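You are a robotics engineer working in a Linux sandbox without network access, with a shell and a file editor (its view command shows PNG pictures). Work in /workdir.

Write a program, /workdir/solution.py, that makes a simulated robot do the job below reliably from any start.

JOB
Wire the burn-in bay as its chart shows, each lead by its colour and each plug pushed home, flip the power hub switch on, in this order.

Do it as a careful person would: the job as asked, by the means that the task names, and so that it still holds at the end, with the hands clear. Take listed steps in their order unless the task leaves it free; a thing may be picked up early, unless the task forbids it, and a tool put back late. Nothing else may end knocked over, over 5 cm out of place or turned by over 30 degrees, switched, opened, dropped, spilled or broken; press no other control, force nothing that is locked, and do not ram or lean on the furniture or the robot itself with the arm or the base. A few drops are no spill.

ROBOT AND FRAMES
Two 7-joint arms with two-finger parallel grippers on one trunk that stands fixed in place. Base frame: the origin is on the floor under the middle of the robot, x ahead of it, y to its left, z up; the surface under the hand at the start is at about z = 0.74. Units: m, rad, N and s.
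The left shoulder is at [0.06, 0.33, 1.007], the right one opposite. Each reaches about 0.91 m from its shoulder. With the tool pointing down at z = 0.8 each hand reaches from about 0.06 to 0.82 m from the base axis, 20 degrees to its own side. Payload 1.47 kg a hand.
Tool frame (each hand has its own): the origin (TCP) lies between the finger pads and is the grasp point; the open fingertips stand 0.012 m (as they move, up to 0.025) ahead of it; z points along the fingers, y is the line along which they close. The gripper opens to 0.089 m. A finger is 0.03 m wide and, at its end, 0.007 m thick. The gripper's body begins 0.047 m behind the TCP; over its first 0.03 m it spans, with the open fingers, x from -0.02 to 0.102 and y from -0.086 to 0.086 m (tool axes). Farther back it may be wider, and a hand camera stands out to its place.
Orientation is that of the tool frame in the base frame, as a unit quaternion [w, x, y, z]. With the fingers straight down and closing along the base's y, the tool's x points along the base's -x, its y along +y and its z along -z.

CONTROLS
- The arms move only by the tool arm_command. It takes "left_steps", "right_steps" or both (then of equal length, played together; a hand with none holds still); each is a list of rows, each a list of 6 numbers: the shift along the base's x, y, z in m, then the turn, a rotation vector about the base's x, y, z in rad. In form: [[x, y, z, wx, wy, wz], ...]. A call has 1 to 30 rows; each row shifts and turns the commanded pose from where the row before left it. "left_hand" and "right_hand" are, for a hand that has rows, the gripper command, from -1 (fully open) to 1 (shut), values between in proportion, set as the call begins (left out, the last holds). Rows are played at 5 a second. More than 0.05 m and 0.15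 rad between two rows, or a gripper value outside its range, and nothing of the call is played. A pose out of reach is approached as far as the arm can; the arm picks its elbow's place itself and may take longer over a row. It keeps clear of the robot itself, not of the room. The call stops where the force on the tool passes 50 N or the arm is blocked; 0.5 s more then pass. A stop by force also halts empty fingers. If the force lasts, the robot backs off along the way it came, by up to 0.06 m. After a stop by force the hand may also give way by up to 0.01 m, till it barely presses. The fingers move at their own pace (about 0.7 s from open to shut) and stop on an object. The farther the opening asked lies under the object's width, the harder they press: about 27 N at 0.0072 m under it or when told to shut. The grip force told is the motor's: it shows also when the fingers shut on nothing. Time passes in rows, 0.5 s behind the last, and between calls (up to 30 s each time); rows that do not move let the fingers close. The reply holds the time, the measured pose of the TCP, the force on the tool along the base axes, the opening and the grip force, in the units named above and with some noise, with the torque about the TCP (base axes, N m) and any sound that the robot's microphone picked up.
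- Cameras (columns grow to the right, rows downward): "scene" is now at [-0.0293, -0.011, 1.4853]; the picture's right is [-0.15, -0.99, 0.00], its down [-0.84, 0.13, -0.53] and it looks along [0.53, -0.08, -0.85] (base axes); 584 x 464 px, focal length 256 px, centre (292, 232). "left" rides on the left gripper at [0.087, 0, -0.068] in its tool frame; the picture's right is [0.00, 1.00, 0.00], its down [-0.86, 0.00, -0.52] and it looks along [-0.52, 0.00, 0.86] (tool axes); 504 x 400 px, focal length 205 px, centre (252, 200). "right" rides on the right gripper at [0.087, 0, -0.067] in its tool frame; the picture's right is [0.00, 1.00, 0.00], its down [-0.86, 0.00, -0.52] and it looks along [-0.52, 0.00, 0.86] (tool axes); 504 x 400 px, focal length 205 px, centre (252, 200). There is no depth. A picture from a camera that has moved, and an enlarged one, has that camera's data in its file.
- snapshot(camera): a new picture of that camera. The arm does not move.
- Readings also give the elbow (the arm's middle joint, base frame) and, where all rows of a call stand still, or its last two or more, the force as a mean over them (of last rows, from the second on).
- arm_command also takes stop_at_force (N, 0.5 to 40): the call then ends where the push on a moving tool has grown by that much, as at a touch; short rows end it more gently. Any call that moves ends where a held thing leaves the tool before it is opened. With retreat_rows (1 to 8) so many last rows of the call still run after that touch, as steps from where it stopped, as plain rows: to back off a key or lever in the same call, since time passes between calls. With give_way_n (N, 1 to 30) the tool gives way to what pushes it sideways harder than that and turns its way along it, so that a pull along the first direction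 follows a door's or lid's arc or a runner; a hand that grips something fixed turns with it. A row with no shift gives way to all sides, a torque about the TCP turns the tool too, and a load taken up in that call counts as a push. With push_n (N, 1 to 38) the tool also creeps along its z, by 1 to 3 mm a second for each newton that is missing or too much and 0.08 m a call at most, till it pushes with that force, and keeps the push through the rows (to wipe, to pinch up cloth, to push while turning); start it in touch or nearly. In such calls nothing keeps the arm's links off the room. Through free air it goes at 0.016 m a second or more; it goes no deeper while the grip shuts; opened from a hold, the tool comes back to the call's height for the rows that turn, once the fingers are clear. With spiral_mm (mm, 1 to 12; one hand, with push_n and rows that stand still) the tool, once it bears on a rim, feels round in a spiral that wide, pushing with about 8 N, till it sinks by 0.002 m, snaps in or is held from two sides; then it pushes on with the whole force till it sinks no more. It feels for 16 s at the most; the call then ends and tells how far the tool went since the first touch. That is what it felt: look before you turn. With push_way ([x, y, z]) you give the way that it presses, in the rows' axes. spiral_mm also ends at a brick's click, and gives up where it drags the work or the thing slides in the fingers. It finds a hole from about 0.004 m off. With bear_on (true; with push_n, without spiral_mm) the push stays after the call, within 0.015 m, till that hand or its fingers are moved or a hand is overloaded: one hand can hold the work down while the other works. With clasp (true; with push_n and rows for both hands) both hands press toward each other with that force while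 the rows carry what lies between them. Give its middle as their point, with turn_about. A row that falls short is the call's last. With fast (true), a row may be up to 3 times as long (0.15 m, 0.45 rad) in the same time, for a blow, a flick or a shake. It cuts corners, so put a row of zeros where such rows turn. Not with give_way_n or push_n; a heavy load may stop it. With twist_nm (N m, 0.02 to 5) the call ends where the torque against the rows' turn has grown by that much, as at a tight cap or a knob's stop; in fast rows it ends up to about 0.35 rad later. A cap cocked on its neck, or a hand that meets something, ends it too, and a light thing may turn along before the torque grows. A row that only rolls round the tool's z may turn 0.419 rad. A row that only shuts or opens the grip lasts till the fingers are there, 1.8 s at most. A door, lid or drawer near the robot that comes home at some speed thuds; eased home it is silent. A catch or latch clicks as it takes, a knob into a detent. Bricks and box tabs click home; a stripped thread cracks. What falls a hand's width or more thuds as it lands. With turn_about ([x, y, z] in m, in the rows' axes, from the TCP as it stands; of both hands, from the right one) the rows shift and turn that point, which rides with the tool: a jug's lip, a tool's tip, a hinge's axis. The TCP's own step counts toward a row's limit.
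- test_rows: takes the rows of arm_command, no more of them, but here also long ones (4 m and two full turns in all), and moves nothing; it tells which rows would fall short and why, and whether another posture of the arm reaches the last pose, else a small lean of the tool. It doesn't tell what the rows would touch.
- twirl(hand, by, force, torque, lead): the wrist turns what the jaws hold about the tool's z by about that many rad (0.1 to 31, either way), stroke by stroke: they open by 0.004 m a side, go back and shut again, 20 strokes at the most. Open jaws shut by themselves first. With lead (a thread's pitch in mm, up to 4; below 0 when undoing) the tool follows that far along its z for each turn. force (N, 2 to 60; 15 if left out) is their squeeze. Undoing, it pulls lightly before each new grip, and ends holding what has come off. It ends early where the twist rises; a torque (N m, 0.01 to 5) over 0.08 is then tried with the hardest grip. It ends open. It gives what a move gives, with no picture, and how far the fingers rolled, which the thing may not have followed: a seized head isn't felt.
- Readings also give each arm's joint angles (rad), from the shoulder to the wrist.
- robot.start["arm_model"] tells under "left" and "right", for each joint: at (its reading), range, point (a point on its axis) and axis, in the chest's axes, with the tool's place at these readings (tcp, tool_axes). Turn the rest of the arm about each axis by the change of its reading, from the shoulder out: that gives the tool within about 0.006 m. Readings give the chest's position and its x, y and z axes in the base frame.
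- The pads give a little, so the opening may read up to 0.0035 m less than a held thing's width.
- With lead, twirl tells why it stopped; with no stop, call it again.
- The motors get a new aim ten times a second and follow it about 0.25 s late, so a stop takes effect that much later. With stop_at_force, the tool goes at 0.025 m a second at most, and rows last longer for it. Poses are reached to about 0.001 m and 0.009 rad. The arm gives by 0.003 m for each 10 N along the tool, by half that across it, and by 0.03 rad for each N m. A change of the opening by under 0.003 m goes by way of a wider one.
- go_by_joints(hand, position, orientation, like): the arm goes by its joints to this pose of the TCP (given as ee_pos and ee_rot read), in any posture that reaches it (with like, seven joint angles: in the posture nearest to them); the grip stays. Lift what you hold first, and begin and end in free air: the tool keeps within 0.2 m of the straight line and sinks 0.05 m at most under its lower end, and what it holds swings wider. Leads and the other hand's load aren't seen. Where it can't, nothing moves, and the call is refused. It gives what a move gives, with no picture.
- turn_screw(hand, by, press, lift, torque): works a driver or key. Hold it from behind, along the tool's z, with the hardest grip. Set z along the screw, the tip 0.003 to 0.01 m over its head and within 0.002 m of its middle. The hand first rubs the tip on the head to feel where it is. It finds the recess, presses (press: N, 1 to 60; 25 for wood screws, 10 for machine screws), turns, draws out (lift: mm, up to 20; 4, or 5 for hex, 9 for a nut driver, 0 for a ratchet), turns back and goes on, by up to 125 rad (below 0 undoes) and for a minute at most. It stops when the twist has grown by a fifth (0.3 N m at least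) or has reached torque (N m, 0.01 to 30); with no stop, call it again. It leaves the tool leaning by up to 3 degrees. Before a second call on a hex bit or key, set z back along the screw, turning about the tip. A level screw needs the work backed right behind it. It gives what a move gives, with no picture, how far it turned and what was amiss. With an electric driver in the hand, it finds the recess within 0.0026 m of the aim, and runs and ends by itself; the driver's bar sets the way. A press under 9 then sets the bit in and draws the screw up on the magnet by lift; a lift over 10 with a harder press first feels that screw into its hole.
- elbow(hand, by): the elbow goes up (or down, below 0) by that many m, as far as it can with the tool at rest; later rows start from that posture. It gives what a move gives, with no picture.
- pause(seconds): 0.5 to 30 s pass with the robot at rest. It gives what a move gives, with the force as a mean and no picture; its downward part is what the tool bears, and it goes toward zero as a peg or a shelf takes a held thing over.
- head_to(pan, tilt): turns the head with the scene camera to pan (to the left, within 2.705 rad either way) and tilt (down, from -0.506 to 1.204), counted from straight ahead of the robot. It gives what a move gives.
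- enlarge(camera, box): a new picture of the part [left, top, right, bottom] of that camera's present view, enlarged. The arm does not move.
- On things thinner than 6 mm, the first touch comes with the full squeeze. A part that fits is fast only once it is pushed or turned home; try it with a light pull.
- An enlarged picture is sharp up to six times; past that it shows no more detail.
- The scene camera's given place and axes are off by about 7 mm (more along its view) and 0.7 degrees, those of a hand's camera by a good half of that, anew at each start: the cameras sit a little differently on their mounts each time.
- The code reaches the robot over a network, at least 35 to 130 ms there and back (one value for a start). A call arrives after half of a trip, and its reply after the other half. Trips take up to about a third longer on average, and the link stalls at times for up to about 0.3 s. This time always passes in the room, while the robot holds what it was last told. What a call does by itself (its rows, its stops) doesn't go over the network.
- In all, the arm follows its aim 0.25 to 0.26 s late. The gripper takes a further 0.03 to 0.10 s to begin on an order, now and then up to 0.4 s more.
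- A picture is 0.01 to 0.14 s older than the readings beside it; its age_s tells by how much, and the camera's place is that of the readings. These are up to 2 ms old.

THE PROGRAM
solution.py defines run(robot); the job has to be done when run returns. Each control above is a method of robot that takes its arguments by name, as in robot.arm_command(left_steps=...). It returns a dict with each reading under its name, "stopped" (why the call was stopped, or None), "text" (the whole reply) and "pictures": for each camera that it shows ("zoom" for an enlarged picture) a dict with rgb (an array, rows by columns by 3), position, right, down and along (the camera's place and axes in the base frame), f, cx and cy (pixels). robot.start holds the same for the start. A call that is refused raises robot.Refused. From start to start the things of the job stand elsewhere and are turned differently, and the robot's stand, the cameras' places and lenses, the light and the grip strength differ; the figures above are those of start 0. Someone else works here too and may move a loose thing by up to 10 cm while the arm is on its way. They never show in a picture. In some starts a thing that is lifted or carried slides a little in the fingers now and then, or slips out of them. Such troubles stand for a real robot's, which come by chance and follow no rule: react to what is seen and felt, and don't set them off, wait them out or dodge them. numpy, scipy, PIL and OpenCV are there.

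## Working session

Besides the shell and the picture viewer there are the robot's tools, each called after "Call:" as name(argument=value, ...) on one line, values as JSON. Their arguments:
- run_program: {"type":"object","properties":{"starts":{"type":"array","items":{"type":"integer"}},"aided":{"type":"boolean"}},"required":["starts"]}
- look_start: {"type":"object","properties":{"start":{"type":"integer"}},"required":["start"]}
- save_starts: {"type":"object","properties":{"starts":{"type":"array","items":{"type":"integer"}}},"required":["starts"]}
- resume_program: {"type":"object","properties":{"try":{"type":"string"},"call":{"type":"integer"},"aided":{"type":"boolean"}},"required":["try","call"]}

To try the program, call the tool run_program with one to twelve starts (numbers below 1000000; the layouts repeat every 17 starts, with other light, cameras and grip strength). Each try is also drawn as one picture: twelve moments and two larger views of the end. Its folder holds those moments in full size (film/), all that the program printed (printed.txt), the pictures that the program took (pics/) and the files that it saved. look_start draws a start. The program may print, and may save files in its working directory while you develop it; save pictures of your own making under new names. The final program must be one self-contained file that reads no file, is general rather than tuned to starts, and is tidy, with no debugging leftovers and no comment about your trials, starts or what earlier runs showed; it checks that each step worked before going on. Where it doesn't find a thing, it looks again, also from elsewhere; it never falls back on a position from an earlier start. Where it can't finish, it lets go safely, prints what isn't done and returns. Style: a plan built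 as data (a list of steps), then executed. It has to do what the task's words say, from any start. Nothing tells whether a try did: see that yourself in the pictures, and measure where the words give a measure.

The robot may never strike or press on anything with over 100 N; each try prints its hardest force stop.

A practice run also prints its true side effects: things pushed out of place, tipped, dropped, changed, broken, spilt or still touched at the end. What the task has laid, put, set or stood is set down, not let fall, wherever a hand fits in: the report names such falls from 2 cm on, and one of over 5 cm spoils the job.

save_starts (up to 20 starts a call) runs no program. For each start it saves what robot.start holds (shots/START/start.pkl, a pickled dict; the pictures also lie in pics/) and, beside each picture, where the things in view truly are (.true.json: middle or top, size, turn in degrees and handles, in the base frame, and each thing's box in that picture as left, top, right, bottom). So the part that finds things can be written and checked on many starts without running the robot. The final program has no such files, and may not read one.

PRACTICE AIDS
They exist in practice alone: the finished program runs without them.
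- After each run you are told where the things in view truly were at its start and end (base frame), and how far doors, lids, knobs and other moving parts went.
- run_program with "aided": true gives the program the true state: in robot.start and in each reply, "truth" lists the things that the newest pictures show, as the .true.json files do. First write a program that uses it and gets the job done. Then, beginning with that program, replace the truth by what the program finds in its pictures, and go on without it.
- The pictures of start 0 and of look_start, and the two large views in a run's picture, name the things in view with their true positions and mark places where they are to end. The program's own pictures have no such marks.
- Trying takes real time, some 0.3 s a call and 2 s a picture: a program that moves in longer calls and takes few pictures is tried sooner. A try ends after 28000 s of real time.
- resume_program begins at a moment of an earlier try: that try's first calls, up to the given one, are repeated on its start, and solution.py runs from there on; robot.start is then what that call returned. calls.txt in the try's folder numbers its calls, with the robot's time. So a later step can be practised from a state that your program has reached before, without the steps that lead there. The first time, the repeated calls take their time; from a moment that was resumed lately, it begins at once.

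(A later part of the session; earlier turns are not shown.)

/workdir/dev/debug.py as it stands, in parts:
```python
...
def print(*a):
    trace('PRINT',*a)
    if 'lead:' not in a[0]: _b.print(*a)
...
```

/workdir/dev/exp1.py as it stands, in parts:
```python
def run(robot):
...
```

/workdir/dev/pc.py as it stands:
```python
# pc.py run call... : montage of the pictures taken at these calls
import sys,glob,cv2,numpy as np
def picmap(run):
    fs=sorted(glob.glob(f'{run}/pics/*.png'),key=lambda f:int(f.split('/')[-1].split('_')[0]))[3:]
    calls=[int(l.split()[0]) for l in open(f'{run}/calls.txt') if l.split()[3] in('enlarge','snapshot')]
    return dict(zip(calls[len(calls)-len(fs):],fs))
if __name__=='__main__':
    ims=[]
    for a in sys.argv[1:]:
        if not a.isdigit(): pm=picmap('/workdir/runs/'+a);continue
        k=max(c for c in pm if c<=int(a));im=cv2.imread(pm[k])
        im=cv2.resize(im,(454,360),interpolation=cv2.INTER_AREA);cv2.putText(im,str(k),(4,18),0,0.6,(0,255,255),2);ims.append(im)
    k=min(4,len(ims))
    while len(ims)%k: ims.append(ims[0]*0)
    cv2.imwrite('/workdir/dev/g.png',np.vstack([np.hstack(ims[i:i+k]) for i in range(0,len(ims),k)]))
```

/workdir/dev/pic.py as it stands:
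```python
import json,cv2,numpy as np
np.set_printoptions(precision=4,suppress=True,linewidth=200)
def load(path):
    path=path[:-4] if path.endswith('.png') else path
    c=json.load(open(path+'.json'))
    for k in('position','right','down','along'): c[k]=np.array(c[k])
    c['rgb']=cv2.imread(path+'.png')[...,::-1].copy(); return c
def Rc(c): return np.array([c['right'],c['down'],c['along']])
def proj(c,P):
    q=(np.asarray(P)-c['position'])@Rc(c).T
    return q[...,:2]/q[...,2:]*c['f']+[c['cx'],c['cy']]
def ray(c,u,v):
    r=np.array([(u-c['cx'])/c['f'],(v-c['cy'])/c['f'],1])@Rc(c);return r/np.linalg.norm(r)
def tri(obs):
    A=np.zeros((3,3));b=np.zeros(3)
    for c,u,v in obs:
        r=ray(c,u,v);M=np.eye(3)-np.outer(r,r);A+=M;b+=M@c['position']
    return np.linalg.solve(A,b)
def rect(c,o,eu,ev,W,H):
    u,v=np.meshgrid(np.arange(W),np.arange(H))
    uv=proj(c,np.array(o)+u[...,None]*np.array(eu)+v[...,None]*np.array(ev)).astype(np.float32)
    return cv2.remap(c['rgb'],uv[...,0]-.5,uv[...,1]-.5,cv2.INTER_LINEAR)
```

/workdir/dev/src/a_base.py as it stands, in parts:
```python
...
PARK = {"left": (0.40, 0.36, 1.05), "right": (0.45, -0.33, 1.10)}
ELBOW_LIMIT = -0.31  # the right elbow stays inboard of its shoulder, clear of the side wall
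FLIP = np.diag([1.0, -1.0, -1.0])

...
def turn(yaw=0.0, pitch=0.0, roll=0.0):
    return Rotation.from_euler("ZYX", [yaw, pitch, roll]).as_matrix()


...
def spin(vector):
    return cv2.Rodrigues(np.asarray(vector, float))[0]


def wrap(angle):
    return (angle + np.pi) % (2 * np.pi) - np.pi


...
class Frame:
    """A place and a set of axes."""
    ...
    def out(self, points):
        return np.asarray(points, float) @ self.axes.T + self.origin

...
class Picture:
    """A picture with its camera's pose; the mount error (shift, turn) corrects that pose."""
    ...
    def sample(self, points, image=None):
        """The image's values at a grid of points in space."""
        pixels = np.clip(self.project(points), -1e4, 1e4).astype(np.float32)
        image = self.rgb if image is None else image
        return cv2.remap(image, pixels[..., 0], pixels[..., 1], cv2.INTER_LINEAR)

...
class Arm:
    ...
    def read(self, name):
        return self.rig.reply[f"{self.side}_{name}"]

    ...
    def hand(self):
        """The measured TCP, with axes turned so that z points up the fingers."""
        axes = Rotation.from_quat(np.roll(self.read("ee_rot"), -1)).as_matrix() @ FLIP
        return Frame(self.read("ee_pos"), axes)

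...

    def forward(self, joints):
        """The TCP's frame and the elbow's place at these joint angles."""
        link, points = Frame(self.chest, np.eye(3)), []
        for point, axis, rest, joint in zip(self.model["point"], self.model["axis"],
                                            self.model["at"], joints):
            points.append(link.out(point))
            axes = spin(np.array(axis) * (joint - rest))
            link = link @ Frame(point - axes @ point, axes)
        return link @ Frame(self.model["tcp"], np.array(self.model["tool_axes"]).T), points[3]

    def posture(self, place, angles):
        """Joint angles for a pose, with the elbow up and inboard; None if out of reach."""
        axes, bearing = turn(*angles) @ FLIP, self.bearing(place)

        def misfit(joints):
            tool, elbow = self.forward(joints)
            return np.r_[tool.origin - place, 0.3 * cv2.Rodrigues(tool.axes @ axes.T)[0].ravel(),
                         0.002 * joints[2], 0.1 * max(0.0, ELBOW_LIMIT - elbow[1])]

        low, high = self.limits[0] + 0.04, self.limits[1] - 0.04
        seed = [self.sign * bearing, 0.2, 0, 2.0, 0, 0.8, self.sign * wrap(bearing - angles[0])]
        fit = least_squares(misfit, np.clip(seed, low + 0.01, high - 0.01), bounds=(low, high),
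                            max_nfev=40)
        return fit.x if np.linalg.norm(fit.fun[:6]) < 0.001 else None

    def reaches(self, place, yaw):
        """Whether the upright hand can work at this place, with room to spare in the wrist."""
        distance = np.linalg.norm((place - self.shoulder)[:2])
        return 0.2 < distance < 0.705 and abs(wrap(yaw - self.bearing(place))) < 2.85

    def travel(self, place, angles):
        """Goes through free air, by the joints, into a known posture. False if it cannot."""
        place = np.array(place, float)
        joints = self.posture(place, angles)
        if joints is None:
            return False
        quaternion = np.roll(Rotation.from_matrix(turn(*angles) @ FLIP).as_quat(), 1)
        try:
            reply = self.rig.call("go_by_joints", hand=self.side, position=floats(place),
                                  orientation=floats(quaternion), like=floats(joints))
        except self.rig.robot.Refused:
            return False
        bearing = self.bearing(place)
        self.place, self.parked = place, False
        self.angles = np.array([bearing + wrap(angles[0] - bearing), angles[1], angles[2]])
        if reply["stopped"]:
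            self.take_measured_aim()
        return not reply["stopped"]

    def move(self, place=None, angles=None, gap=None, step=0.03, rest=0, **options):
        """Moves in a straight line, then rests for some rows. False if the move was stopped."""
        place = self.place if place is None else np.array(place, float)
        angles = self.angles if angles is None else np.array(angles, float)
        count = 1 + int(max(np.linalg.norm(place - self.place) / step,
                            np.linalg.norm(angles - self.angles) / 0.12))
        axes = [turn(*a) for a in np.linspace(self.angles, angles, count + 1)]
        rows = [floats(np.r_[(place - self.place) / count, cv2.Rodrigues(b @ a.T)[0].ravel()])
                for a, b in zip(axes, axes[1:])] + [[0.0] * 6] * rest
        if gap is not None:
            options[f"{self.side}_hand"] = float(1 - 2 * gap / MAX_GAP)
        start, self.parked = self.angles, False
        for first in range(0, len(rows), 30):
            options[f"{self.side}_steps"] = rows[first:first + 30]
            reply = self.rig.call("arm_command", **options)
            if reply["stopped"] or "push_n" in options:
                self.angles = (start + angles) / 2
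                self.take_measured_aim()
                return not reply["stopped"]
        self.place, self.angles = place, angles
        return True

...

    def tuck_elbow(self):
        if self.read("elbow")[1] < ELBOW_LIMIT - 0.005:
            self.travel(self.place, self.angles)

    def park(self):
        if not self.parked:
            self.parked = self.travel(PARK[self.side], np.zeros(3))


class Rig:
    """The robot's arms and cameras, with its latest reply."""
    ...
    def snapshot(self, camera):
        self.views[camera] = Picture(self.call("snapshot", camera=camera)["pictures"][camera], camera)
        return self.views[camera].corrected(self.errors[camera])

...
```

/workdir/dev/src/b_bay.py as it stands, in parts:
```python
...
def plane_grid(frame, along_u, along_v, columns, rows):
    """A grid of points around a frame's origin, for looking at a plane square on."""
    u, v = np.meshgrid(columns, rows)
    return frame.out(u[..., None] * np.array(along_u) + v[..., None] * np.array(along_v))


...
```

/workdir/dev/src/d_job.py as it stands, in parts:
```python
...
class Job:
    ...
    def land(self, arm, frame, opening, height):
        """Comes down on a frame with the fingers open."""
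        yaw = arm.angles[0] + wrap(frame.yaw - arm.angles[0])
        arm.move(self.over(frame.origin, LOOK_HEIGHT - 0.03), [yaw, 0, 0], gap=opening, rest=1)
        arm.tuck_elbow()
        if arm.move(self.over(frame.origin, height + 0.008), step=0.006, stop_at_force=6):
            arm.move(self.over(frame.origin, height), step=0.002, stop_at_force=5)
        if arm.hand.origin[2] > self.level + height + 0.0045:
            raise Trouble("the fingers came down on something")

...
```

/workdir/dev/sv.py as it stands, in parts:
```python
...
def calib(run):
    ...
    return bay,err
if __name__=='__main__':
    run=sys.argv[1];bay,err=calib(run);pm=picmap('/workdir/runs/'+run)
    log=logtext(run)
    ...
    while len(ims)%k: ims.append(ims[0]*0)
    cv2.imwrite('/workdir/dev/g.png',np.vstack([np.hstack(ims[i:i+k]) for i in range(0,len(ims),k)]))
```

```bash
cd /workdir && cat > dev/sv2.py <<'E'
# sv2.py run call call ... run call ... : rectified views (several runs)
import sys
a=sys.argv[1:];sys.argv=sys.argv[:1]
src=open('/workdir/dev/sv.py').read().split("if __name__")[0];exec(src)
ims=[];S=0.0018
for t in a:
    if not t.isdigit(): run=t;bay,err=calib(run);pm=picmap('/workdir/runs/'+run);continue
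    k=max(q for q in pm if q<=int(t));p=Picture(load(pm[k][:-4]),'scene',err['scene'])
    pts=plane_grid(Frame(bay.out([0,0,-0.034]),bay.axes),[0,-1,0],[-1,0,0],np.arange(-0.45,0.28,S),np.arange(-0.04,0.44,S))
    im=(255*(p.sample(pts)/255)**0.8).astype(np.uint8)[...,::-1].copy();cv2.putText(im,run.split('start')[1]+':'+str(k),(4,im.shape[0]-8),0,0.6,(0,255,255),2);ims.append(im)
k=min(4,len(ims))
while len(ims)%k: ims.append(ims[0]*0)
cv2.imwrite('/workdir/dev/g.png',np.vstack([np.hstack(ims[i:i+k]) for i in range(0,len(ims),k)]))
E
python dev/sv2.py 010_start4 232 254 277 299 010_start9 154 263 284 308 329 351 378 400 010_start1 219 240 010_start14 221 243
```

```text
(no output)
```

View /workdir/dev/g.png

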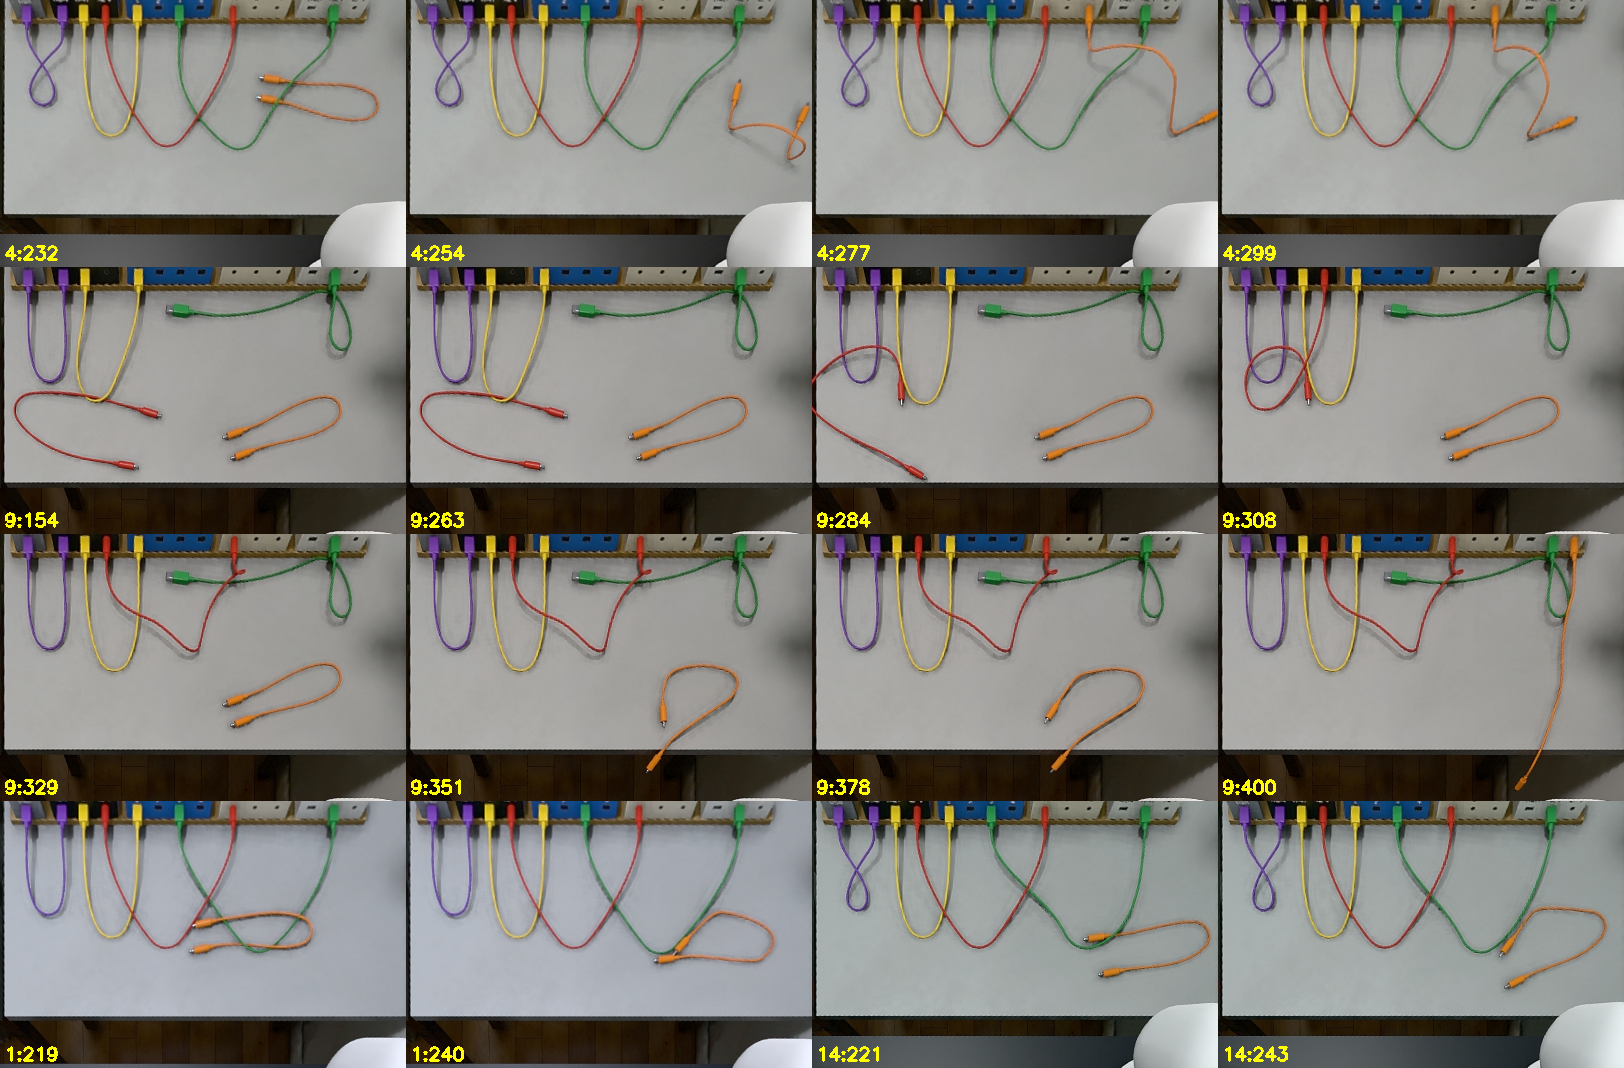

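```bash
cd /workdir && sed -n 154,162p runs/010_start9/calls.txt | tr '\n' ';';  sed -n 467,475p runs/010_start9/calls.txt | tr '\n' ';'; python dev/pc.py 010_start9 158 168 471
```

```text
154 324.1 s enlarge;155 328.0 s go_by_joints;156 329.7 s arm_command;157 329.8 s enlarge;158 331.4 s arm_command;159 334.1 s arm_command;160 335.5 s arm_command;161 339.6 s arm_command;162 340.8 s arm_command;467 1025.6 s enlarge;468 1030.0 s go_by_joints;469 1031.7 s arm_command;470 1031.8 s enlarge;471 1034.7 s arm_command;472 1037.4 s arm_command;473 1039.0 s arm_command;474 1040.7 s arm_command;475 1043.7 s arm_command;
```

View /workdir/dev/g.png

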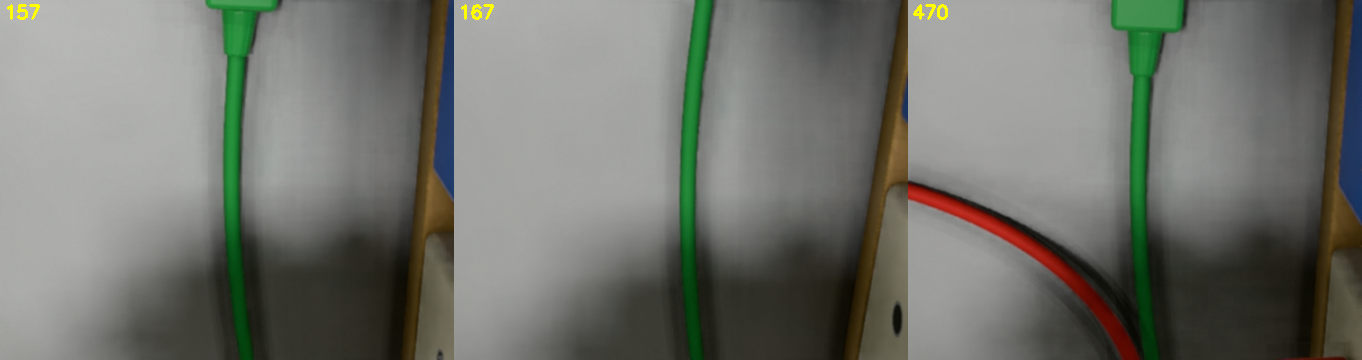

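```bash
cd /workdir && cat > solution.py <<'E'
import numpy as np
def run(robot):
    print(robot.start['text'][:900]); print(list(robot.start.keys()))
    for i in range(9):
        r=robot.arm_command(right_steps=[[0,0,-0.001,0,0,0],[0]*6,[0]*6])
        print(r['right_ee_pos'],r['right_wrist_force'],r['right_torque'],r['right_finger_gap'],r['stopped'])
        if abs(r['right_wrist_force'][2])>10: break
    robot.snapshot(camera='right')
    robot.enlarge(camera='scene',box=[230,130,400,265])
E
```

```text
(no output)
```

Call:
resume_program(try="010_start9", call=159, aided=true)

```text
start 9: the program ran to its end; ended at 347 s after 11 calls; force stops 0; side effects: none; picture: runs/012_start9/film.png
truly, at the start (base frame, m): purple usb lead middle [0.529, 0.117, 0.742]; purple plug middle [0.542, 0.022, 0.744], turned -160.0 degrees; purple plug middle [0.58, 0.035, 0.744], turned -160.0 degrees; yellow network lead middle [0.387, 0.002, 0.743]; yellow plug middle [0.377, -0.115, 0.746], turned -175.0 degrees; yellow plug middle [0.417, -0.113, 0.746], turned -175.0 degrees; green network lead middle [0.562, -0.213, 0.743]; green plug middle [0.575, -0.066, 0.746], turned -13.0 degrees; green plug middle [0.614, -0.074, 0.746], turned -13.0 degrees; red power lead middle [0.347, 0.13, 0.743]; red plug middle [0.33, -0.004, 0.746], turned -179.0 degrees; red plug middle [0.37, -0.004, 0.746], turned -179.0 degrees; orange power lead middle [0.408, -0.316, 0.743]; orange plug middle [0.348, -0.216, 0.746], turned 21.0 degrees; orange plug middle [0.386, -0.202, 0.746], turned 21.0 degrees; power hub switch middle [0.697, -0.222, 0.813], slid to 0.0 (shut 0.0, open 0.016)
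truly, at the end (base frame, m): purple usb lead middle [0.538, 0.132, 0.765]; purple plug middle [0.63, 0.101, 0.779], turned -90.0 degrees; purple plug middle [0.63, 0.162, 0.778], turned -90.0 degrees; yellow network lead middle [0.52, 0.033, 0.761]; yellow plug middle [0.632, -0.028, 0.779], turned -90.0 degrees; yellow plug middle [0.632, 0.064, 0.778], turned -90.0 degrees; green network lead middle [0.594, -0.317, 0.75]; green plug middle [0.632, -0.364, 0.779], turned -90.0 degrees; green plug middle [0.605, -0.104, 0.746], turned -6.0 degrees; red power lead middle [0.404, 0.107, 0.744]; red plug middle [0.329, -0.007, 0.746], turned 174.0 degrees; red plug middle [0.444, -0.044, 0.746], turned 175.0 degrees; orange power lead middle [0.408, -0.316, 0.743]; orange plug middle [0.348, -0.216, 0.746], turned 21.0 degrees; orange plug middle [0.386, -0.202, 0.746], turned 21.0 degrees; power hub switch middle [0.697, -0.222, 0.813], slid to 0.0 (shut 0.0, open 0.016)
truly, parts that move: power hub switch slides from 0 (shut) to 16 (open) mm: 0 at the start, 0 to 0 on the way, 0 at the end
time: 336.4
left_ee_pos: [0.3999, 0.3603, 1.0499]
left_ee_rot: [0.002, 1.0, -0.001, 0.0]
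left_wrist_force: [-0.8, -0.2, -0.2]
left_torque: [0.01, 0.0, -0.02]
left_finger_gap: 0.0239
left_finger_force: 0.0
left_joint angles: [-0.077, -0.469, -0.01, 2.25, -0.002, 1.363, -0.089]
left_elbow: [-0.0252, 0.3229, 1.2894]
right_ee_pos: [0.5997, -0.165, 0.7736]
right_ee_rot: [0.002, 0.727, 0.687, 0.001]
right_wrist_force: [-0.9, -1.4, 0.2]
right_torque: [-0.01, 0.0, 0.03]
right_finger_gap: 0.0141
right_finger_force: 0.1
right_joint angles: [0.271, 0.571, 0.028, 1.845, -0.028, 0.723, -1.201]
right_elbow: [0.2535, -0.274, 1.2258]
right joints allow a turn about the tool's z of: [4.887, -2.443]
chest position: [-0.0, -0.0001, 1.007]
chest axes: [[1.0, 0.0, 0.0], [0.0, 1.0, 0.0], [0.0, 0.0, 1.0]]
head pan, tilt: [-0.15, 0.949]
['stopped', 'text', 'time', 'left_ee_pos', 'left_ee_rot', 'left_wrist_force', 'left_torque', 'left_finger_gap', 'left_finger_force', 'left_joint angles', 'left_elbow', 'right_ee_pos', 'right_ee_rot', 'right_wrist_force', 'right_torque', 'right_finger_gap', 'right_finger_force', 'right_joint angles', 'right_elbow', "right joints allow a turn about the tool's z of", 'chest position', 'chest axes', 'head pan, tilt', 'truth', 'pictures', 'arm_model']
[0.5997, -0.1651, 0.773] [0.1, 1.3, 0.0] [0.01, 0.0, 0.03] 0.0141 None
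[0.5998, -0.165, 0.7717] [-0.4, 0.9, -0.3] [0.03, -0.01, 0.04] 0.0141 None
[0.6001, -0.165, 0.7718] [-1.9, 0.4, 2.2] [-0.02, -0.18, 0.01] 0.0141 None
[0.6002, -0.1649, 0.7716] [-1.8, -0.4, 2.8] [-0.01, -0.28, -0.04] 0.0135 None
[0.6004, -0.1649, 0.7715] [-3.3, -0.9, 6.2] [0.04, -0.37, -0.04] 0.0135 None
[0.6004, -0.1649, 0.7715] [-4.3, -0.4, 5.0] [0.01, -0.33, -0.06] 0.0135 None
[0.6004, -0.1648, 0.7714] [-2.5, -1.3, 6.7] [0.0, -0.39, -0.04] 0.0135 None
[0.6006, -0.1648, 0.7712] [-4.1, -1.8, 8.3] [-0.03, -0.49, -0.06] 0.0135 None
[0.6009, -0.1648, 0.771] [-5.4, -3.0, 10.5] [0.03, -0.63, -0.07] 0.0135 None
```

```bash
cd /workdir
cat > dev/t_elbow.py <<'E'
exec(open('/workdir/dev/env.py').read())
class R: pass
r=R();r.start=pickle.load(open('/workdir/shots/14/start.pkl','rb'))
rig=Rig(r);arm=rig.arms['right']
def jac(q):
    t0,_=arm.forward(q);J=[]
    for i in range(7):
        d=np.zeros(7);d[i]=1e-5;t,_=arm.forward(q+d)
        J.append(np.r_[t.origin-t0.origin,Rotation.from_matrix(t.axes@t0.axes.T).as_rotvec()]/1e-5)
    return t0,np.array(J).T
def rows(q,place,yaw0,yaw,n=12):
    q=np.array(q,float);p0=arm.forward(q)[0].origin;es=[]
    for s in np.linspace(0,1,n+1)[1:]:
        p=p0+(np.array(place)-p0)*s;A=turn(yaw0+(yaw-yaw0)*s)@FLIP
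        for _ in range(2):
            t,J=jac(q);e=np.r_[p-t.origin,Rotation.from_matrix(A@t.axes.T).as_rotvec()]
            dq=J.T@np.linalg.solve(J@J.T+1e-6*np.eye(6),e)
            over=(np.abs(q+dq)>np.array([3.0,2.0,3.0,3.09,3.0,3.0,3.0]))
            if over.any():
                J[:,over]=0;dq=J.T@np.linalg.solve(J@J.T+1e-5*np.eye(6),e)
            q=q+dq
        es.append(arm.forward(q)[1])
    return q,np.array(es)
if __name__=='__main__':
  for q,p,y0,y1 in (([-0.398,-0.155,0.342,2.536,0.079,0.754,-0.113],[.51,-.351,.86],0,0),([-1.023,-0.248,0.967,2.527,0.297,0.78,-0.283],[.51,-.351,.86],0,0),([-1.304,-0.429,1.236,2.508,0.548,0.862,-0.475],[.51,-.351,.86],0,0),([-0.206,-0.616,0.565,2.847,0.415,0.878,-2.503],[.435,-.351,.86],2.5,0),([-0.072,-1.21,0.599,2.751,0.555,1.532,-1.955],[.216,-.18,.86],2.1,2.1),([0.002,-1.133,0.843,2.971,0.792,1.253,-1.965],[.216,-.18,.81],2.1,2.1)):
    q,e=rows(q,p,y0,y1);print(e[-1],q)
E
python dev/t_elbow.py
```

```text
[ 0.1372 -0.3427  1.2941] [-0.4002  0.0926  0.3563  2.2694 -0.0456  0.786  -0.0131]
[ 0.1361 -0.3757  1.291 ] [-1.0795  0.173   1.0477  2.2654 -0.2093  0.8002  0.1085]
[ 0.1444 -0.2388  1.2774] [-1.8944 -0.3546  1.8047  2.25    0.4616  0.861  -0.3883]
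[ 0.0756 -0.2515  1.2936] [-1.1456 -0.3056  1.0895  2.523   0.3807  0.8007 -0.3476]
[-0.1912 -0.2908  1.1616] [ 0.0003 -1.1373  0.8426  2.9704  0.7934  1.2546 -1.9656]
[-0.1689 -0.285   1.1918] [-0.     -0.9837  1.0255  3.035   0.9696  1.0418 -1.9945]
```

```bash
cd /workdir && cat > dev/t_elbow2.py <<'E'
exec(open('/workdir/dev/t_elbow.py').read().split("if __name__")[0])
import itertools
LIM=float(sys.argv[1])
def posture(self, place, angles):
    axes, bearing = turn(*angles) @ FLIP, self.bearing(place)
    def misfit(joints):
        tool, elbow = self.forward(joints)
        return np.r_[tool.origin - place, 0.3 * cv2.Rodrigues(tool.axes @ axes.T)[0].ravel(),
                     0.002 * joints[4], 0.1 * max(0.0, LIM - elbow[1])]
    low, high = self.limits[0] + 0.04, self.limits[1] - 0.04
    low[0],high[0],high[1]=-2.8,-0.2,-0.3
    low[2],high[2]=0,2.8
    seed = [-1.5, -0.5, 1.5+bearing, 2.0, 0, 0.8, wrap(bearing - angles[0])]
    fit = least_squares(misfit, np.clip(seed, low + 0.01, high - 0.01), bounds=(low, high), max_nfev=40)
    return fit.x if np.linalg.norm(fit.fun[:6]) < 0.001 else None
rng=np.random.default_rng(0)
for i in range(26):
    while 1:
        p=np.array([rng.uniform(.22,.58),rng.uniform(-.42,0.0),.767]);yaw=rng.uniform(-1,3.3)
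        d=np.linalg.norm((p-arm.shoulder)[:2])
        if d>.225 and arm.reaches(p,yaw) and (i>10 or d<.27):break
    face=max(rng.choice([.545,.595,.645]),p[0]+.05);sy=rng.choice([-.351,-.351,-.218,-.05])
    q=posture(arm,p+[0,0,.163],[yaw,0,0])
    if q is None: print(p,yaw,'NONE');continue
    out=[];q0=q;y=yaw
    for place,y1 in ((p,yaw),(p+[0,0,.043],yaw),([face-.11,sy,.8],0),([face-.018,sy,.8],0),([face-.018,sy,.93],0)):
        q,e=rows(q,place,y,y1,8);y=y1;out.append(e[:,1].min())
        if place is p: qg=q
    print(np.round(p[:2],2),'d %.2f yaw %.1f'%(d,yaw),round(face,3),sy,np.round(q0,1),'j4 %.2f j7 %.2f'%(qg[3],qg[6]),np.round(out,2),np.round(q[:3],1))
E
python dev/t_elbow2.py -0.2
```

```text
[ 0.26 -0.16] d 0.26 yaw 3.0 0.595 -0.351 [-0.4 -1.2  0.9  2.7  0.8  1.5 -3. ] j4 2.89 j7 -3.01 [-0.22 -0.23 -0.2  -0.13 -0.15] [-2.  -0.9  1.6]
[ 0.31 -0.32] d 0.25 yaw 2.8 0.545 -0.351 [-0.3 -0.8  0.3  2.8  0.3  1.2 -3. ] j4 3.00 j7 -3.01 [-0.29 -0.29 -0.34 -0.42 -0.42] [-1.2  0.1  1.1]
[ 0.27 -0.25] d 0.23 yaw 2.9 0.645 -0.351 [-0.3 -1.   0.5  2.8  0.5  1.3 -3. ] j4 3.06 j7 -3.01 [-0.27 -0.27 -0.27 -0.21 -0.23] [-2.3 -0.6  2.1]
[ 0.28 -0.26] d 0.24 yaw -0.7 0.645 -0.218 [-0.4 -1.1  0.6  2.8  0.6  1.4  0.5] j4 3.00 j7 0.42 [-0.22 -0.22 -0.26 -0.2  -0.21] [-2.2 -0.6  2.3]
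[ 0.28 -0.26] d 0.23 yaw 2.2 0.645 -0.351 [-0.4 -1.1  0.6  2.8  0.6  1.4 -2.5] j4 3.01 j7 -2.55 [-0.22 -0.22 -0.19 -0.18 -0.19] [-2.2 -0.8  1.9]
[ 0.32 -0.34] d 0.26 yaw 2.7 0.545 -0.218 [-0.5 -0.8  0.4  2.8  0.3  1.2 -3. ] j4 2.97 j7 -3.01 [-0.29 -0.28 -0.26 -0.24 -0.25] [-1.7 -0.2  1.8]
[ 0.27 -0.17] d 0.27 yaw 2.0 0.645 -0.351 [-0.4 -1.1  0.8  2.7  0.7  1.4 -2. ] j4 2.86 j7 -2.18 [-0.2  -0.19 -0.16 -0.15 -0.17] [-2.2 -0.9  1.7]
[ 0.31 -0.35] d 0.25 yaw 2.1 0.645 -0.05 [-0.6 -0.8  0.5  2.8  0.4  1.2 -2.5] j4 2.99 j7 -2.49 [-0.27 -0.27 -0.27 -0.13 -0.15] [-2.1 -0.8  2.2]
[ 0.26 -0.21] d 0.24 yaw 2.5 0.645 -0.351 [-0.4 -1.2  0.7  2.8  0.7  1.5 -2.6] j4 2.96 j7 -2.76 [-0.2  -0.2  -0.16 -0.15 -0.16] [-2.2 -1.   1.7]
[ 0.25 -0.19] d 0.23 yaw -0.2 0.595 -0.351 [-0.4 -1.3  0.8  2.8  0.7  1.5  0.1] j4 2.96 j7 -0.03 [-0.2  -0.2  -0.17 -0.17 -0.19] [-2.  -0.7  1.7]
[ 0.33 -0.3 ] d 0.27 yaw 0.6 0.645 -0.218 [-0.6 -0.8  0.6  2.7  0.5  1.2 -0.9] j4 2.94 j7 -0.86 [-0.26 -0.25 -0.44 -0.42 -0.41] [-0.6  0.6  1. ]
[ 0.41 -0.27] d 0.35 yaw 1.7 0.645 -0.218 [-0.8 -0.6  0.9  2.5  0.5  1.1 -2. ] j4 2.66 j7 -1.83 [-0.27 -0.38 -0.35 -0.16 -0.18] [-2.1 -0.7  2. ]
[ 0.42 -0.26] d 0.37 yaw 1.7 0.545 -0.218 [-0.9 -0.6  1.   2.4  0.5  1.1 -1.9] j4 2.60 j7 -1.84 [-0.26 -0.29 -0.27 -0.18 -0.19] [-1.6 -0.5  1.7]
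[ 0.34 -0.29] d 0.28 yaw 1.3 0.645 -0.218 [-0.6 -0.8  0.7  2.7  0.5  1.2 -1.7] j4 2.88 j7 -1.59 [-0.26 -0.26 -0.27 -0.17 -0.19] [-2.2 -0.6  2.1]
[ 0.44 -0.26] d 0.39 yaw 1.4 0.595 -0.05 [-1.  -0.5  1.1  2.4  0.5  1.1 -1.7] j4 2.52 j7 -1.69 [-0.24 -0.26 -0.24 -0.11 -0.13] [-1.8 -0.8  2. ]
[ 0.37 -0.07] d 0.41 yaw -0.7 0.545 -0.05 [-0.7 -0.6  1.2  2.3  0.6  1.1  0.9] j4 2.41 j7 0.74 [-0.2  -0.18 -0.18 -0.16 -0.17] [-1.7 -0.5  2. ]
[ 0.56 -0.31] d 0.50 yaw -0.9 0.609 -0.351 [-1.9 -0.5  1.7  2.   0.6  1.1  0.6] j4 2.07 j7 0.40 [-0.2  -0.18 -0.23 -0.23 -0.24] [-2.2 -0.5  2. ]
[ 0.29 -0.01] d 0.39 yaw 2.9 0.595 -0.05 [-0.5 -0.8  1.2  2.3  0.8  1.3 -2.5] j4 2.45 j7 -2.67 [-0.2  -0.17 -0.15 -0.06 -0.08] [-1.7 -1.1  1.6]
[ 0.44 -0.2 ] d 0.40 yaw 2.6 0.545 -0.218 [-0.9 -0.5  1.1  2.3  0.5  1.1 -2.7] j4 2.47 j7 -2.76 [-0.22 -0.22 -0.21 -0.1  -0.12] [-1.6 -0.8  1.5]
[ 0.31 -0.03] d 0.39 yaw 0.9 0.545 -0.05 [-0.5 -0.7  1.2  2.3  0.7  1.2 -0.6] j4 2.46 j7 -0.73 [-0.2  -0.17 -0.16 -0.09 -0.11] [-1.5 -0.8  1.7]
[ 0.4  -0.34] d 0.34 yaw 0.3 0.595 -0.218 [-0.9 -0.6  0.8  2.5  0.5  1.1 -0.7] j4 2.72 j7 -0.10 [-0.37 -0.41 -0.39 -0.21 -0.22] [-2.  -0.4  2.1]
[ 0.27 -0.41] d 0.23 yaw 0.9 0.545 -0.05 [-0.6 -0.9  0.2  2.8  0.2  1.2 -1.4] j4 3.08 j7 -1.58 [-0.26 -0.25 -0.23 -0.15 -0.17] [-1.7 -0.5  2. ]
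[ 0.44 -0.28] d 0.38 yaw 2.1 0.595 -0.351 [-1.  -0.5  1.1  2.4  0.5  1.1 -2.4] j4 2.54 j7 -2.38 [-0.25 -0.27 -0.26 -0.17 -0.18] [-2.  -0.7  1.7]
[ 0.58 -0.09] d 0.57 yaw 2.6 0.63 -0.351 [-2.1 -0.5  2.4  1.7  0.4  1.2 -2.4] j4 1.79 j7 -2.51 [-0.2  -0.17 -0.18 -0.18 -0.19] [-2.2 -0.7  1.9]
[ 0.4  -0.34] d 0.34 yaw 2.4 0.545 -0.05 [-0.9 -0.6  0.8  2.5  0.5  1.1 -2.8] j4 2.71 j7 -1.91 [-0.41 -0.42 -0.39 -0.17 -0.19] [-1.8 -0.4  2.2]
[ 0.33 -0.21] d 0.30 yaw 1.6 0.595 -0.218 [-0.5 -0.8  0.8  2.6  0.6  1.2 -1.7] j4 2.80 j7 -1.68 [-0.22 -0.22 -0.2  -0.13 -0.15] [-1.8 -0.7  1.8]
```

```bash
cd /workdir && python dev/t_elbow2.py -0.13 | cut -c1-170
```

```text
[ 0.258  -0.1558  0.767 ] 2.98676457819183 NONE
[ 0.3132 -0.3185  0.767 ] 2.8189087788344733 NONE
[ 0.2724 -0.2493  0.767 ] 2.9128235351478766 NONE
[ 0.28 -0.26] d 0.24 yaw -0.7 0.645 -0.218 [-0.7 -1.2  0.8  2.8  0.7  1.5  0.3] j4 2.96 j7 0.19 [-0.13 -0.13 -0.12 -0.13 -0.15] [-2.  -0.8  1.8]
[ 0.28 -0.26] d 0.23 yaw 2.2 0.645 -0.351 [-0.7 -1.3  0.8  2.8  0.7  1.5 -2.7] j4 2.96 j7 -2.77 [-0.13 -0.13 -0.11 -0.13 -0.15] [-2.2 -1.1  1.6]
[ 0.3208 -0.3399  0.767 ] 2.710684993907736 NONE
[ 0.27 -0.17] d 0.27 yaw 2.0 0.645 -0.351 [-0.6 -1.4  0.9  2.7  0.9  1.7 -2.2] j4 2.84 j7 -2.30 [-0.13 -0.13 -0.1  -0.12 -0.14] [-2.2 -1.2  1.5]
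[ 0.31 -0.35] d 0.25 yaw 2.1 0.645 -0.05 [-0.9 -1.   0.7  2.7  0.6  1.3 -2.7] j4 2.94 j7 -2.79 [-0.2  -0.19 -0.16 -0.09 -0.11] [-2.  -1.   1.8]
[ 0.26 -0.21] d 0.24 yaw 2.5 0.645 -0.351 [-0.6 -1.4  0.9  2.7  0.8  1.7 -2.8] j4 2.94 j7 -2.87 [-0.14 -0.14 -0.1  -0.12 -0.14] [-2.2 -1.2  1.4]
[ 0.25 -0.19] d 0.23 yaw -0.2 0.595 -0.351 [-0.6 -1.5  0.9  2.7  0.9  1.8 -0.1] j4 2.94 j7 -0.10 [-0.15 -0.15 -0.11 -0.1  -0.12] [-2.  -1.2  1.4]
[ 0.33 -0.3 ] d 0.27 yaw 0.6 0.645 -0.218 [-0.9 -1.   0.8  2.7  0.7  1.4 -1.1] j4 2.88 j7 -1.20 [-0.16 -0.16 -0.15 -0.13 -0.15] [-2.  -0.8  1.8]
[ 0.41 -0.27] d 0.35 yaw 1.7 0.645 -0.218 [-1.1 -0.8  1.1  2.4  0.7  1.3 -2.2] j4 2.58 j7 -2.34 [-0.14 -0.14 -0.13 -0.11 -0.13] [-2.  -1.   1.7]
[ 0.42 -0.26] d 0.37 yaw 1.7 0.545 -0.218 [-1.1 -0.8  1.1  2.4  0.8  1.3 -2.1] j4 2.53 j7 -2.25 [-0.13 -0.13 -0.12 -0.08 -0.1 ] [-1.6 -0.9  1.5]
[ 0.34 -0.29] d 0.28 yaw 1.3 0.645 -0.218 [-0.9 -1.   0.9  2.6  0.7  1.3 -1.9] j4 2.82 j7 -1.97 [-0.15 -0.15 -0.14 -0.12 -0.14] [-2.  -0.9  1.7]
[ 0.44 -0.26] d 0.39 yaw 1.4 0.595 -0.05 [-1.2 -0.8  1.2  2.3  0.8  1.3 -1.9] j4 2.47 j7 -2.01 [-0.13 -0.13 -0.12 -0.07 -0.09] [-1.7 -1.   1.7]
[ 0.37 -0.07] d 0.41 yaw -0.7 0.545 -0.05 [-0.9 -0.9  1.3  2.2  0.9  1.4  0.7] j4 2.36 j7 0.53 [-0.13 -0.11 -0.1  -0.09 -0.11] [-1.5 -0.8  1.7]
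[ 0.56 -0.31] d 0.50 yaw -0.9 0.609 -0.351 [-1.9 -0.9  1.5  1.9  0.9  1.4  0.4] j4 2.03 j7 0.26 [-0.13 -0.12 -0.14 -0.16 -0.17] [-2.1 -0.8  1.7]
[ 0.29 -0.01] d 0.39 yaw 2.9 0.595 -0.05 [-0.6 -1.2  1.2  2.3  1.   1.6 -2.7] j4 2.42 j7 -2.81 [-0.13 -0.12 -0.1  -0.05 -0.07] [-1.7 -1.3  1.4]
[ 0.44 -0.2 ] d 0.40 yaw 2.6 0.545 -0.218 [-1.1 -0.8  1.2  2.3  0.8  1.3 -2.9] j4 2.43 j7 -3.00 [-0.13 -0.13 -0.12 -0.07 -0.09] [-1.6 -1.   1.4]
[ 0.31 -0.03] d 0.39 yaw 0.9 0.545 -0.05 [-0.7 -1.1  1.2  2.3  1.   1.5 -0.8] j4 2.42 j7 -0.90 [-0.13 -0.11 -0.1  -0.05 -0.07] [-1.5 -1.1  1.5]
[ 0.4  -0.34] d 0.34 yaw 0.3 0.595 -0.218 [-1.2 -0.8  1.   2.5  0.7  1.3 -0.9] j4 2.64 j7 -1.03 [-0.16 -0.16 -0.15 -0.12 -0.14] [-1.8 -0.7  1.7]
[ 0.27 -0.41] d 0.23 yaw 0.9 0.545 -0.05 [-1.  -1.   0.5  2.8  0.4  1.3 -1.7] j4 3.06 j7 -1.72 [-0.23 -0.22 -0.18 -0.11 -0.12] [-1.6 -0.7  1.8]
[ 0.44 -0.28] d 0.38 yaw 2.1 0.595 -0.351 [-1.3 -0.8  1.2  2.4  0.8  1.3 -2.6] j4 2.48 j7 -2.72 [-0.13 -0.13 -0.12 -0.12 -0.13] [-2.  -1.   1.5]
[ 0.58 -0.09] d 0.57 yaw 2.6 0.63 -0.351 [-1.8 -0.8  1.9  1.6  0.8  1.3 -2.6] j4 1.74 j7 -2.72 [-0.13 -0.11 -0.11 -0.13 -0.15] [-2.1 -1.   1.6]
[ 0.4  -0.34] d 0.34 yaw 2.4 0.545 -0.05 [-1.2 -0.8  1.   2.5  0.7  1.3 -3. ] j4 2.64 j7 -3.00 [-0.2  -0.2  -0.16 -0.06 -0.08] [-1.5 -1.   1.6]
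[ 0.33 -0.21] d 0.30 yaw 1.6 0.595 -0.218 [-0.8 -1.1  1.   2.6  0.8  1.4 -1.9] j4 2.74 j7 -2.01 [-0.13 -0.12 -0.11 -0.08 -0.1 ] [-1.8 -1.   1.5]
```

```bash
cd /workdir && cat > dev/t_elbow3.py <<'E'
exec(open('/workdir/dev/t_elbow.py').read().split("if __name__")[0])
def jac(q):
    link=Frame(arm.chest,np.eye(3));P=[];A=[]
    for point,axis,rest,joint in zip(arm.model['point'],arm.model['axis'],arm.model['at'],q):
        P.append(link.out(point));A.append(link.axes@axis)
        axes=spin(np.array(axis)*(joint-rest));link=link@Frame(point-axes@point,axes)
    t=link@Frame(arm.model['tcp'],np.array(arm.model['tool_axes']).T);P=np.array(P);A=np.array(A)
    return t,np.c_[np.cross(A,t.origin-P),A].T
def posture(self, place, angles):
    axes, bearing = turn(*angles) @ FLIP, self.bearing(place)
    def misfit(joints):
        tool, elbow = self.forward(joints)
        return np.r_[tool.origin - place, 0.3 * cv2.Rodrigues(tool.axes @ axes.T)[0].ravel(),
                     0.002 * joints[4], 0.1 * max(0.0, LIM - elbow[1]),0.03*max(0,joints[1]-J2)]
    low, high = self.limits[0] + 0.04, self.limits[1] - 0.04
    seed = [-1.5, -0.8, 1.5+bearing, 2.0, 0.6, 1.2, wrap(bearing - angles[0])-0.5]
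    fit = least_squares(misfit, np.clip(seed, low + 0.01, high - 0.01), bounds=(low, high), max_nfev=40)
    return fit.x if np.linalg.norm(fit.fun[:6]) < 0.001 else None
for LIM,J2 in ((-0.2,-0.75),(-0.18,-0.75),(-0.2,-0.9),(-0.165,-0.6)):
  rng=np.random.default_rng(0);lo=[];hi=[];none=0
  for i in range(150):
    while 1:
        p=np.array([rng.uniform(.22,.58),rng.uniform(-.44,0.1),.767]);yaw=rng.uniform(-2,3.3)
        d=np.linalg.norm((p-arm.shoulder)[:2])
        if d>.225 and arm.reaches(p,yaw) and -2.85<yaw-arm.bearing(p)<2.35:break
    face=max(rng.choice([.545,.595,.645]),p[0]+.05);sy=rng.choice([-.351,-.351,-.218,-.05,0.02])
    q=posture(arm,p+[0,0,.163],[yaw,0,0])
    if q is None: none+=1;continue
    out=[];q0=q;y=yaw
    for place,y1 in ((p,yaw),(p+[0,0,.043],yaw),([face-.11,sy,.8],0),([face-.018,sy,.8],0),([face-.018,sy,.93],0)):
        q,e=rows(q,place,y,y1,8);y=y1;out.append(e)
    e=np.concatenate(out);lo.append(e[:,1].min());hi.append(e[:,1].max())
    if lo[-1]<-.3: print('  ',np.round(p[:2],2),'d %.2f yaw %.1f'%(d,yaw),round(face,3),sy,np.round(q0,1),np.round([o[:,1].min() for o in out],2))
  print(LIM,J2,'none',none,np.percentile(lo,[0,2,10,50]),np.percentile(hi,[50,90,100]))
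E
python dev/t_elbow3.py
```

```text
   [ 0.37 -0.33] d 0.31 yaw -1.5 0.595 -0.218 [-0.9 -0.7  0.8  2.6  0.5  1.2  1. ] [-0.27 -0.26 -0.41 -0.42 -0.41]
   [ 0.29 -0.16] d 0.29 yaw -1.9 0.595 -0.351 [-0.4 -1.   0.9  2.6  0.7  1.4  1.8] [-0.2  -0.19 -0.33 -0.44 -0.43]
   [ 0.33 -0.32] d 0.27 yaw 1.4 0.595 -0.351 [-0.6 -0.8  0.6  2.7  0.5  1.2 -1.8] [-0.27 -0.26 -0.38 -0.42 -0.42]
   [ 0.35 -0.18] d 0.33 yaw -0.9 0.545 -0.351 [-0.6 -0.7  0.9  2.5  0.6  1.2  0.8] [-0.22 -0.22 -0.34 -0.43 -0.42]
-0.2 -0.75 none 5 [-0.4351 -0.4155 -0.2515 -0.1755] [-0.0882 -0.0565 -0.0423]
   [ 0.37 -0.33] d 0.31 yaw -1.5 0.595 -0.218 [-0.9 -0.7  0.8  2.6  0.5  1.2  1. ] [-0.27 -0.26 -0.41 -0.42 -0.41]
   [ 0.35 -0.18] d 0.33 yaw -0.9 0.545 -0.351 [-0.6 -0.8  1.   2.5  0.7  1.2  0.7] [-0.18 -0.19 -0.33 -0.27 -0.28]
-0.18 -0.75 none 4 [-0.4151 -0.2749 -0.238  -0.1764] [-0.0873 -0.0561 -0.0384]
   [ 0.29 -0.16] d 0.29 yaw -1.9 0.595 -0.351 [-0.4 -1.   0.9  2.6  0.7  1.4  1.8] [-0.2  -0.19 -0.33 -0.44 -0.43]
-0.2 -0.9 none 4 [-0.4352 -0.255  -0.206  -0.1487] [-0.0692 -0.0488 -0.0421]
   [ 0.45 -0.29] d 0.39 yaw -1.8 0.545 -0.351 [-1.2 -0.6  1.2  2.3  0.6  1.2  1.4] [-0.18 -0.19 -0.31 -0.29 -0.3 ]
-0.165 -0.6 none 5 [-0.3108 -0.2822 -0.2512 -0.168 ] [-0.094  -0.0592 -0.036 ]
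```

```bash
cd /workdir && cp -r dev/src dev/src_010 && python - <<'E'
import re
p='dev/src/a_base.py';s=open(p).read()
s=s.replace('''ELBOW_LIMIT = -0.31  # the right elbow stays inboard of its shoulder, clear of the side wall
''','''# The right elbow keeps inboard of its shoulder, clear of the side wall.
ELBOW_PARKED, ELBOW_AT_WORK, ELBOW_LIMIT = -0.31, -0.21, -0.29
''')
a=s.index('    def forward(self, joints):');b=s.index('    def reaches(self, place, yaw):')
s=s[:a]+'''    def forward(self, joints):
        """The TCP's frame, the elbow's place and the Jacobian at these joint angles."""
        link, points, axes = Frame(self.chest, np.eye(3)), [], []
        for point, axis, rest, joint in zip(self.model["point"], self.model["axis"],
                                            self.model["at"], joints):
            points.append(link.out(point))
            axes.append(link.axes @ axis)
            turned = spin(np.array(axis) * (joint - rest))
            link = link @ Frame(point - turned @ point, turned)
        tool = link @ Frame(self.model["tcp"], np.array(self.model["tool_axes"]).T)
        return tool, points[3], np.c_[np.cross(axes, tool.origin - points), axes].T

    def posture(self, place, angles, elbow_y):
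        """Joint angles for a pose, with the elbow up and inboard; None if out of reach."""
        axes, bearing = turn(*angles) @ FLIP, self.bearing(place)

        def misfit(joints):
            tool, elbow, _ = self.forward(joints)
            return np.r_[tool.origin - place, 0.3 * cv2.Rodrigues(tool.axes @ axes.T)[0].ravel(),
                         0.002 * joints[2], 0.02 * max(0.0, elbow_y - elbow[1])]

        low, high = self.limits[0] + 0.04, self.limits[1] - 0.04
        seed = [-bearing, 0.2, 0, 2.0, 0, 0.8, wrap(angles[0] - bearing)]
        if self.side == "right":
            seed = [-1.2, -0.6, 1.2 + bearing, 2.0, 0.4, 1.0, wrap(bearing - angles[0] - 0.4)]
            high[:2] = 0.0, -0.3
        fit = least_squares(misfit, np.clip(seed, low + 0.01, high - 0.01), bounds=(low, high),
                            max_nfev=40)
        return fit.x if np.linalg.norm(fit.fun[:6]) < 0.001 else None

'''+s[b:]
s=s.replace('''        distance = np.linalg.norm((place - self.shoulder)[:2])
        return 0.2 < distance < 0.705 and abs(wrap(yaw - self.bearing(place))) < 2.85

    def travel(self, place, angles):''','''        distance = np.linalg.norm((place - self.shoulder)[:2])
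        return 0.22 < distance < 0.705 and abs(self.wrist(place, yaw)) < 2.75

    def wrist(self, place, yaw):
        """About how far the last joint is turned from its middle with the hand upright there."""
        return wrap(yaw - self.bearing(place) + (0.45 if self.side == "right" else 0.0))

    def travel(self, place, angles, elbow_y=ELBOW_AT_WORK):''')
s=s.replace("self.posture(place, angles)\n","self.posture(place, angles, elbow_y)\n")
s=s.replace('''        bearing = self.bearing(place)
        self.place, self.parked = place, False
        self.angles = np.array([bearing + wrap(angles[0] - bearing), angles[1], angles[2]])
''','''        self.place, self.parked = place, False
        self.angles = np.array([self.wrist(place, angles[0]) - self.wrist(place, 0.0), *angles[1:]])
''')
s=s.replace('''    def move(self, place=None''','''    def spare_wall(self, rows):
        """Swings the elbow inboard until these rows would not let it drift toward the wall."""
        for _ in range(4):
            joints, sideways = np.array(self.read("joint angles")), []
            for row in np.repeat(rows, 3, axis=0) / 3:
                _, elbow, jacobian = self.forward(joints)
                joints = joints + np.linalg.pinv(jacobian, 0.003) @ row
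                sideways.append(elbow[1])
            if min(sideways) > min(ELBOW_LIMIT, sideways[0] - 0.01):
                return
            self.rig.call("elbow", hand=self.side, by=-0.02 if self.read("joint angles")[4] > 0 else 0.02)

    def move(self, place=None''')
s=s.replace('''            options[f"{self.side}_steps"] = rows[first:first + 30]
''','''            options[f"{self.side}_steps"] = rows[first:first + 30]
            self.spare_wall(rows[first:first + 30])
''')
s=s.replace('''    def tuck_elbow(self):
        if self.read("elbow")[1] < ELBOW_LIMIT - 0.005:
            self.travel(self.place, self.angles)

''','')
s=s.replace("self.travel(PARK[self.side], np.zeros(3))","self.travel(PARK[self.side], np.zeros(3), ELBOW_PARKED)")
open(p,'w').write(s)
p='dev/src/d_job.py';s=open(p).read()
s=s.replace("        arm.tuck_elbow()\n","")
open(p,'w').write(s)
E
cat > dev/exp1.py <<'E'

def run(robot):
    np.set_printoptions(precision=2, suppress=True, linewidth=200)
    rig=Rig(robot); arm=rig.arms['right']; rig.arms['left'].park(); arm.park()
    f=open('trace.txt','w')
    call=rig.call
    def c(control,**k):
        p=arm.hand.origin
        r=call(control,**k)
        if control=='elbow': print('   ELBOW',k['by'],np.array(arm.read('elbow')),(arm.hand.origin-p)*1000,r['stopped'],file=f)
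        for l in r['text'].splitlines():
            if 'leant' in l or 'short' in l or r['stopped'] and 'stop' in l: print('   ',l[:150],file=f)
        return r
    rig.call=c
    rng=np.random.default_rng(int(arm.hand.origin[0]*1e4))
    for i in range(14):
        while 1:
            p=np.array([rng.uniform(.2,.47),rng.uniform(-.40,0.0),.777]);yaw=rng.uniform(-1.5,3.3)
            d=np.linalg.norm((p-arm.shoulder)[:2])
            if arm.reaches(p,yaw) and (d<.25 or i>6):break
        sy=rng.choice([-.351,-.351,-.218,-.05])
        if not arm.travel(p+[0,0,.153],[yaw,0,0]): print(p,yaw,'NONE',file=f);continue
        out=[arm.read('elbow')[1]];err=0
        for place,y in ((p+[0,0,.083],arm.angles[0]),(p,arm.angles[0]),(p+[0,0,.033],arm.angles[0]),([.435,sy,.81],0),([.49,sy,.81],0),([.49,sy,.93],0)):
            arm.move(place,[y,0,0],step=0.02);out.append(arm.read('elbow')[1]);err=max(err,np.linalg.norm(arm.hand.origin-place))
            if place is p: q=np.array(arm.read('joint angles'))
        print(p[:2],'d %.3f yaw %.1f'%(d,yaw),sy,np.array(out),q,'err %.4f'%err,file=f,flush=True)
        arm.park()
E
cat dev/src/*.py dev/exp1.py > solution.py
```

```text
(no output)
```

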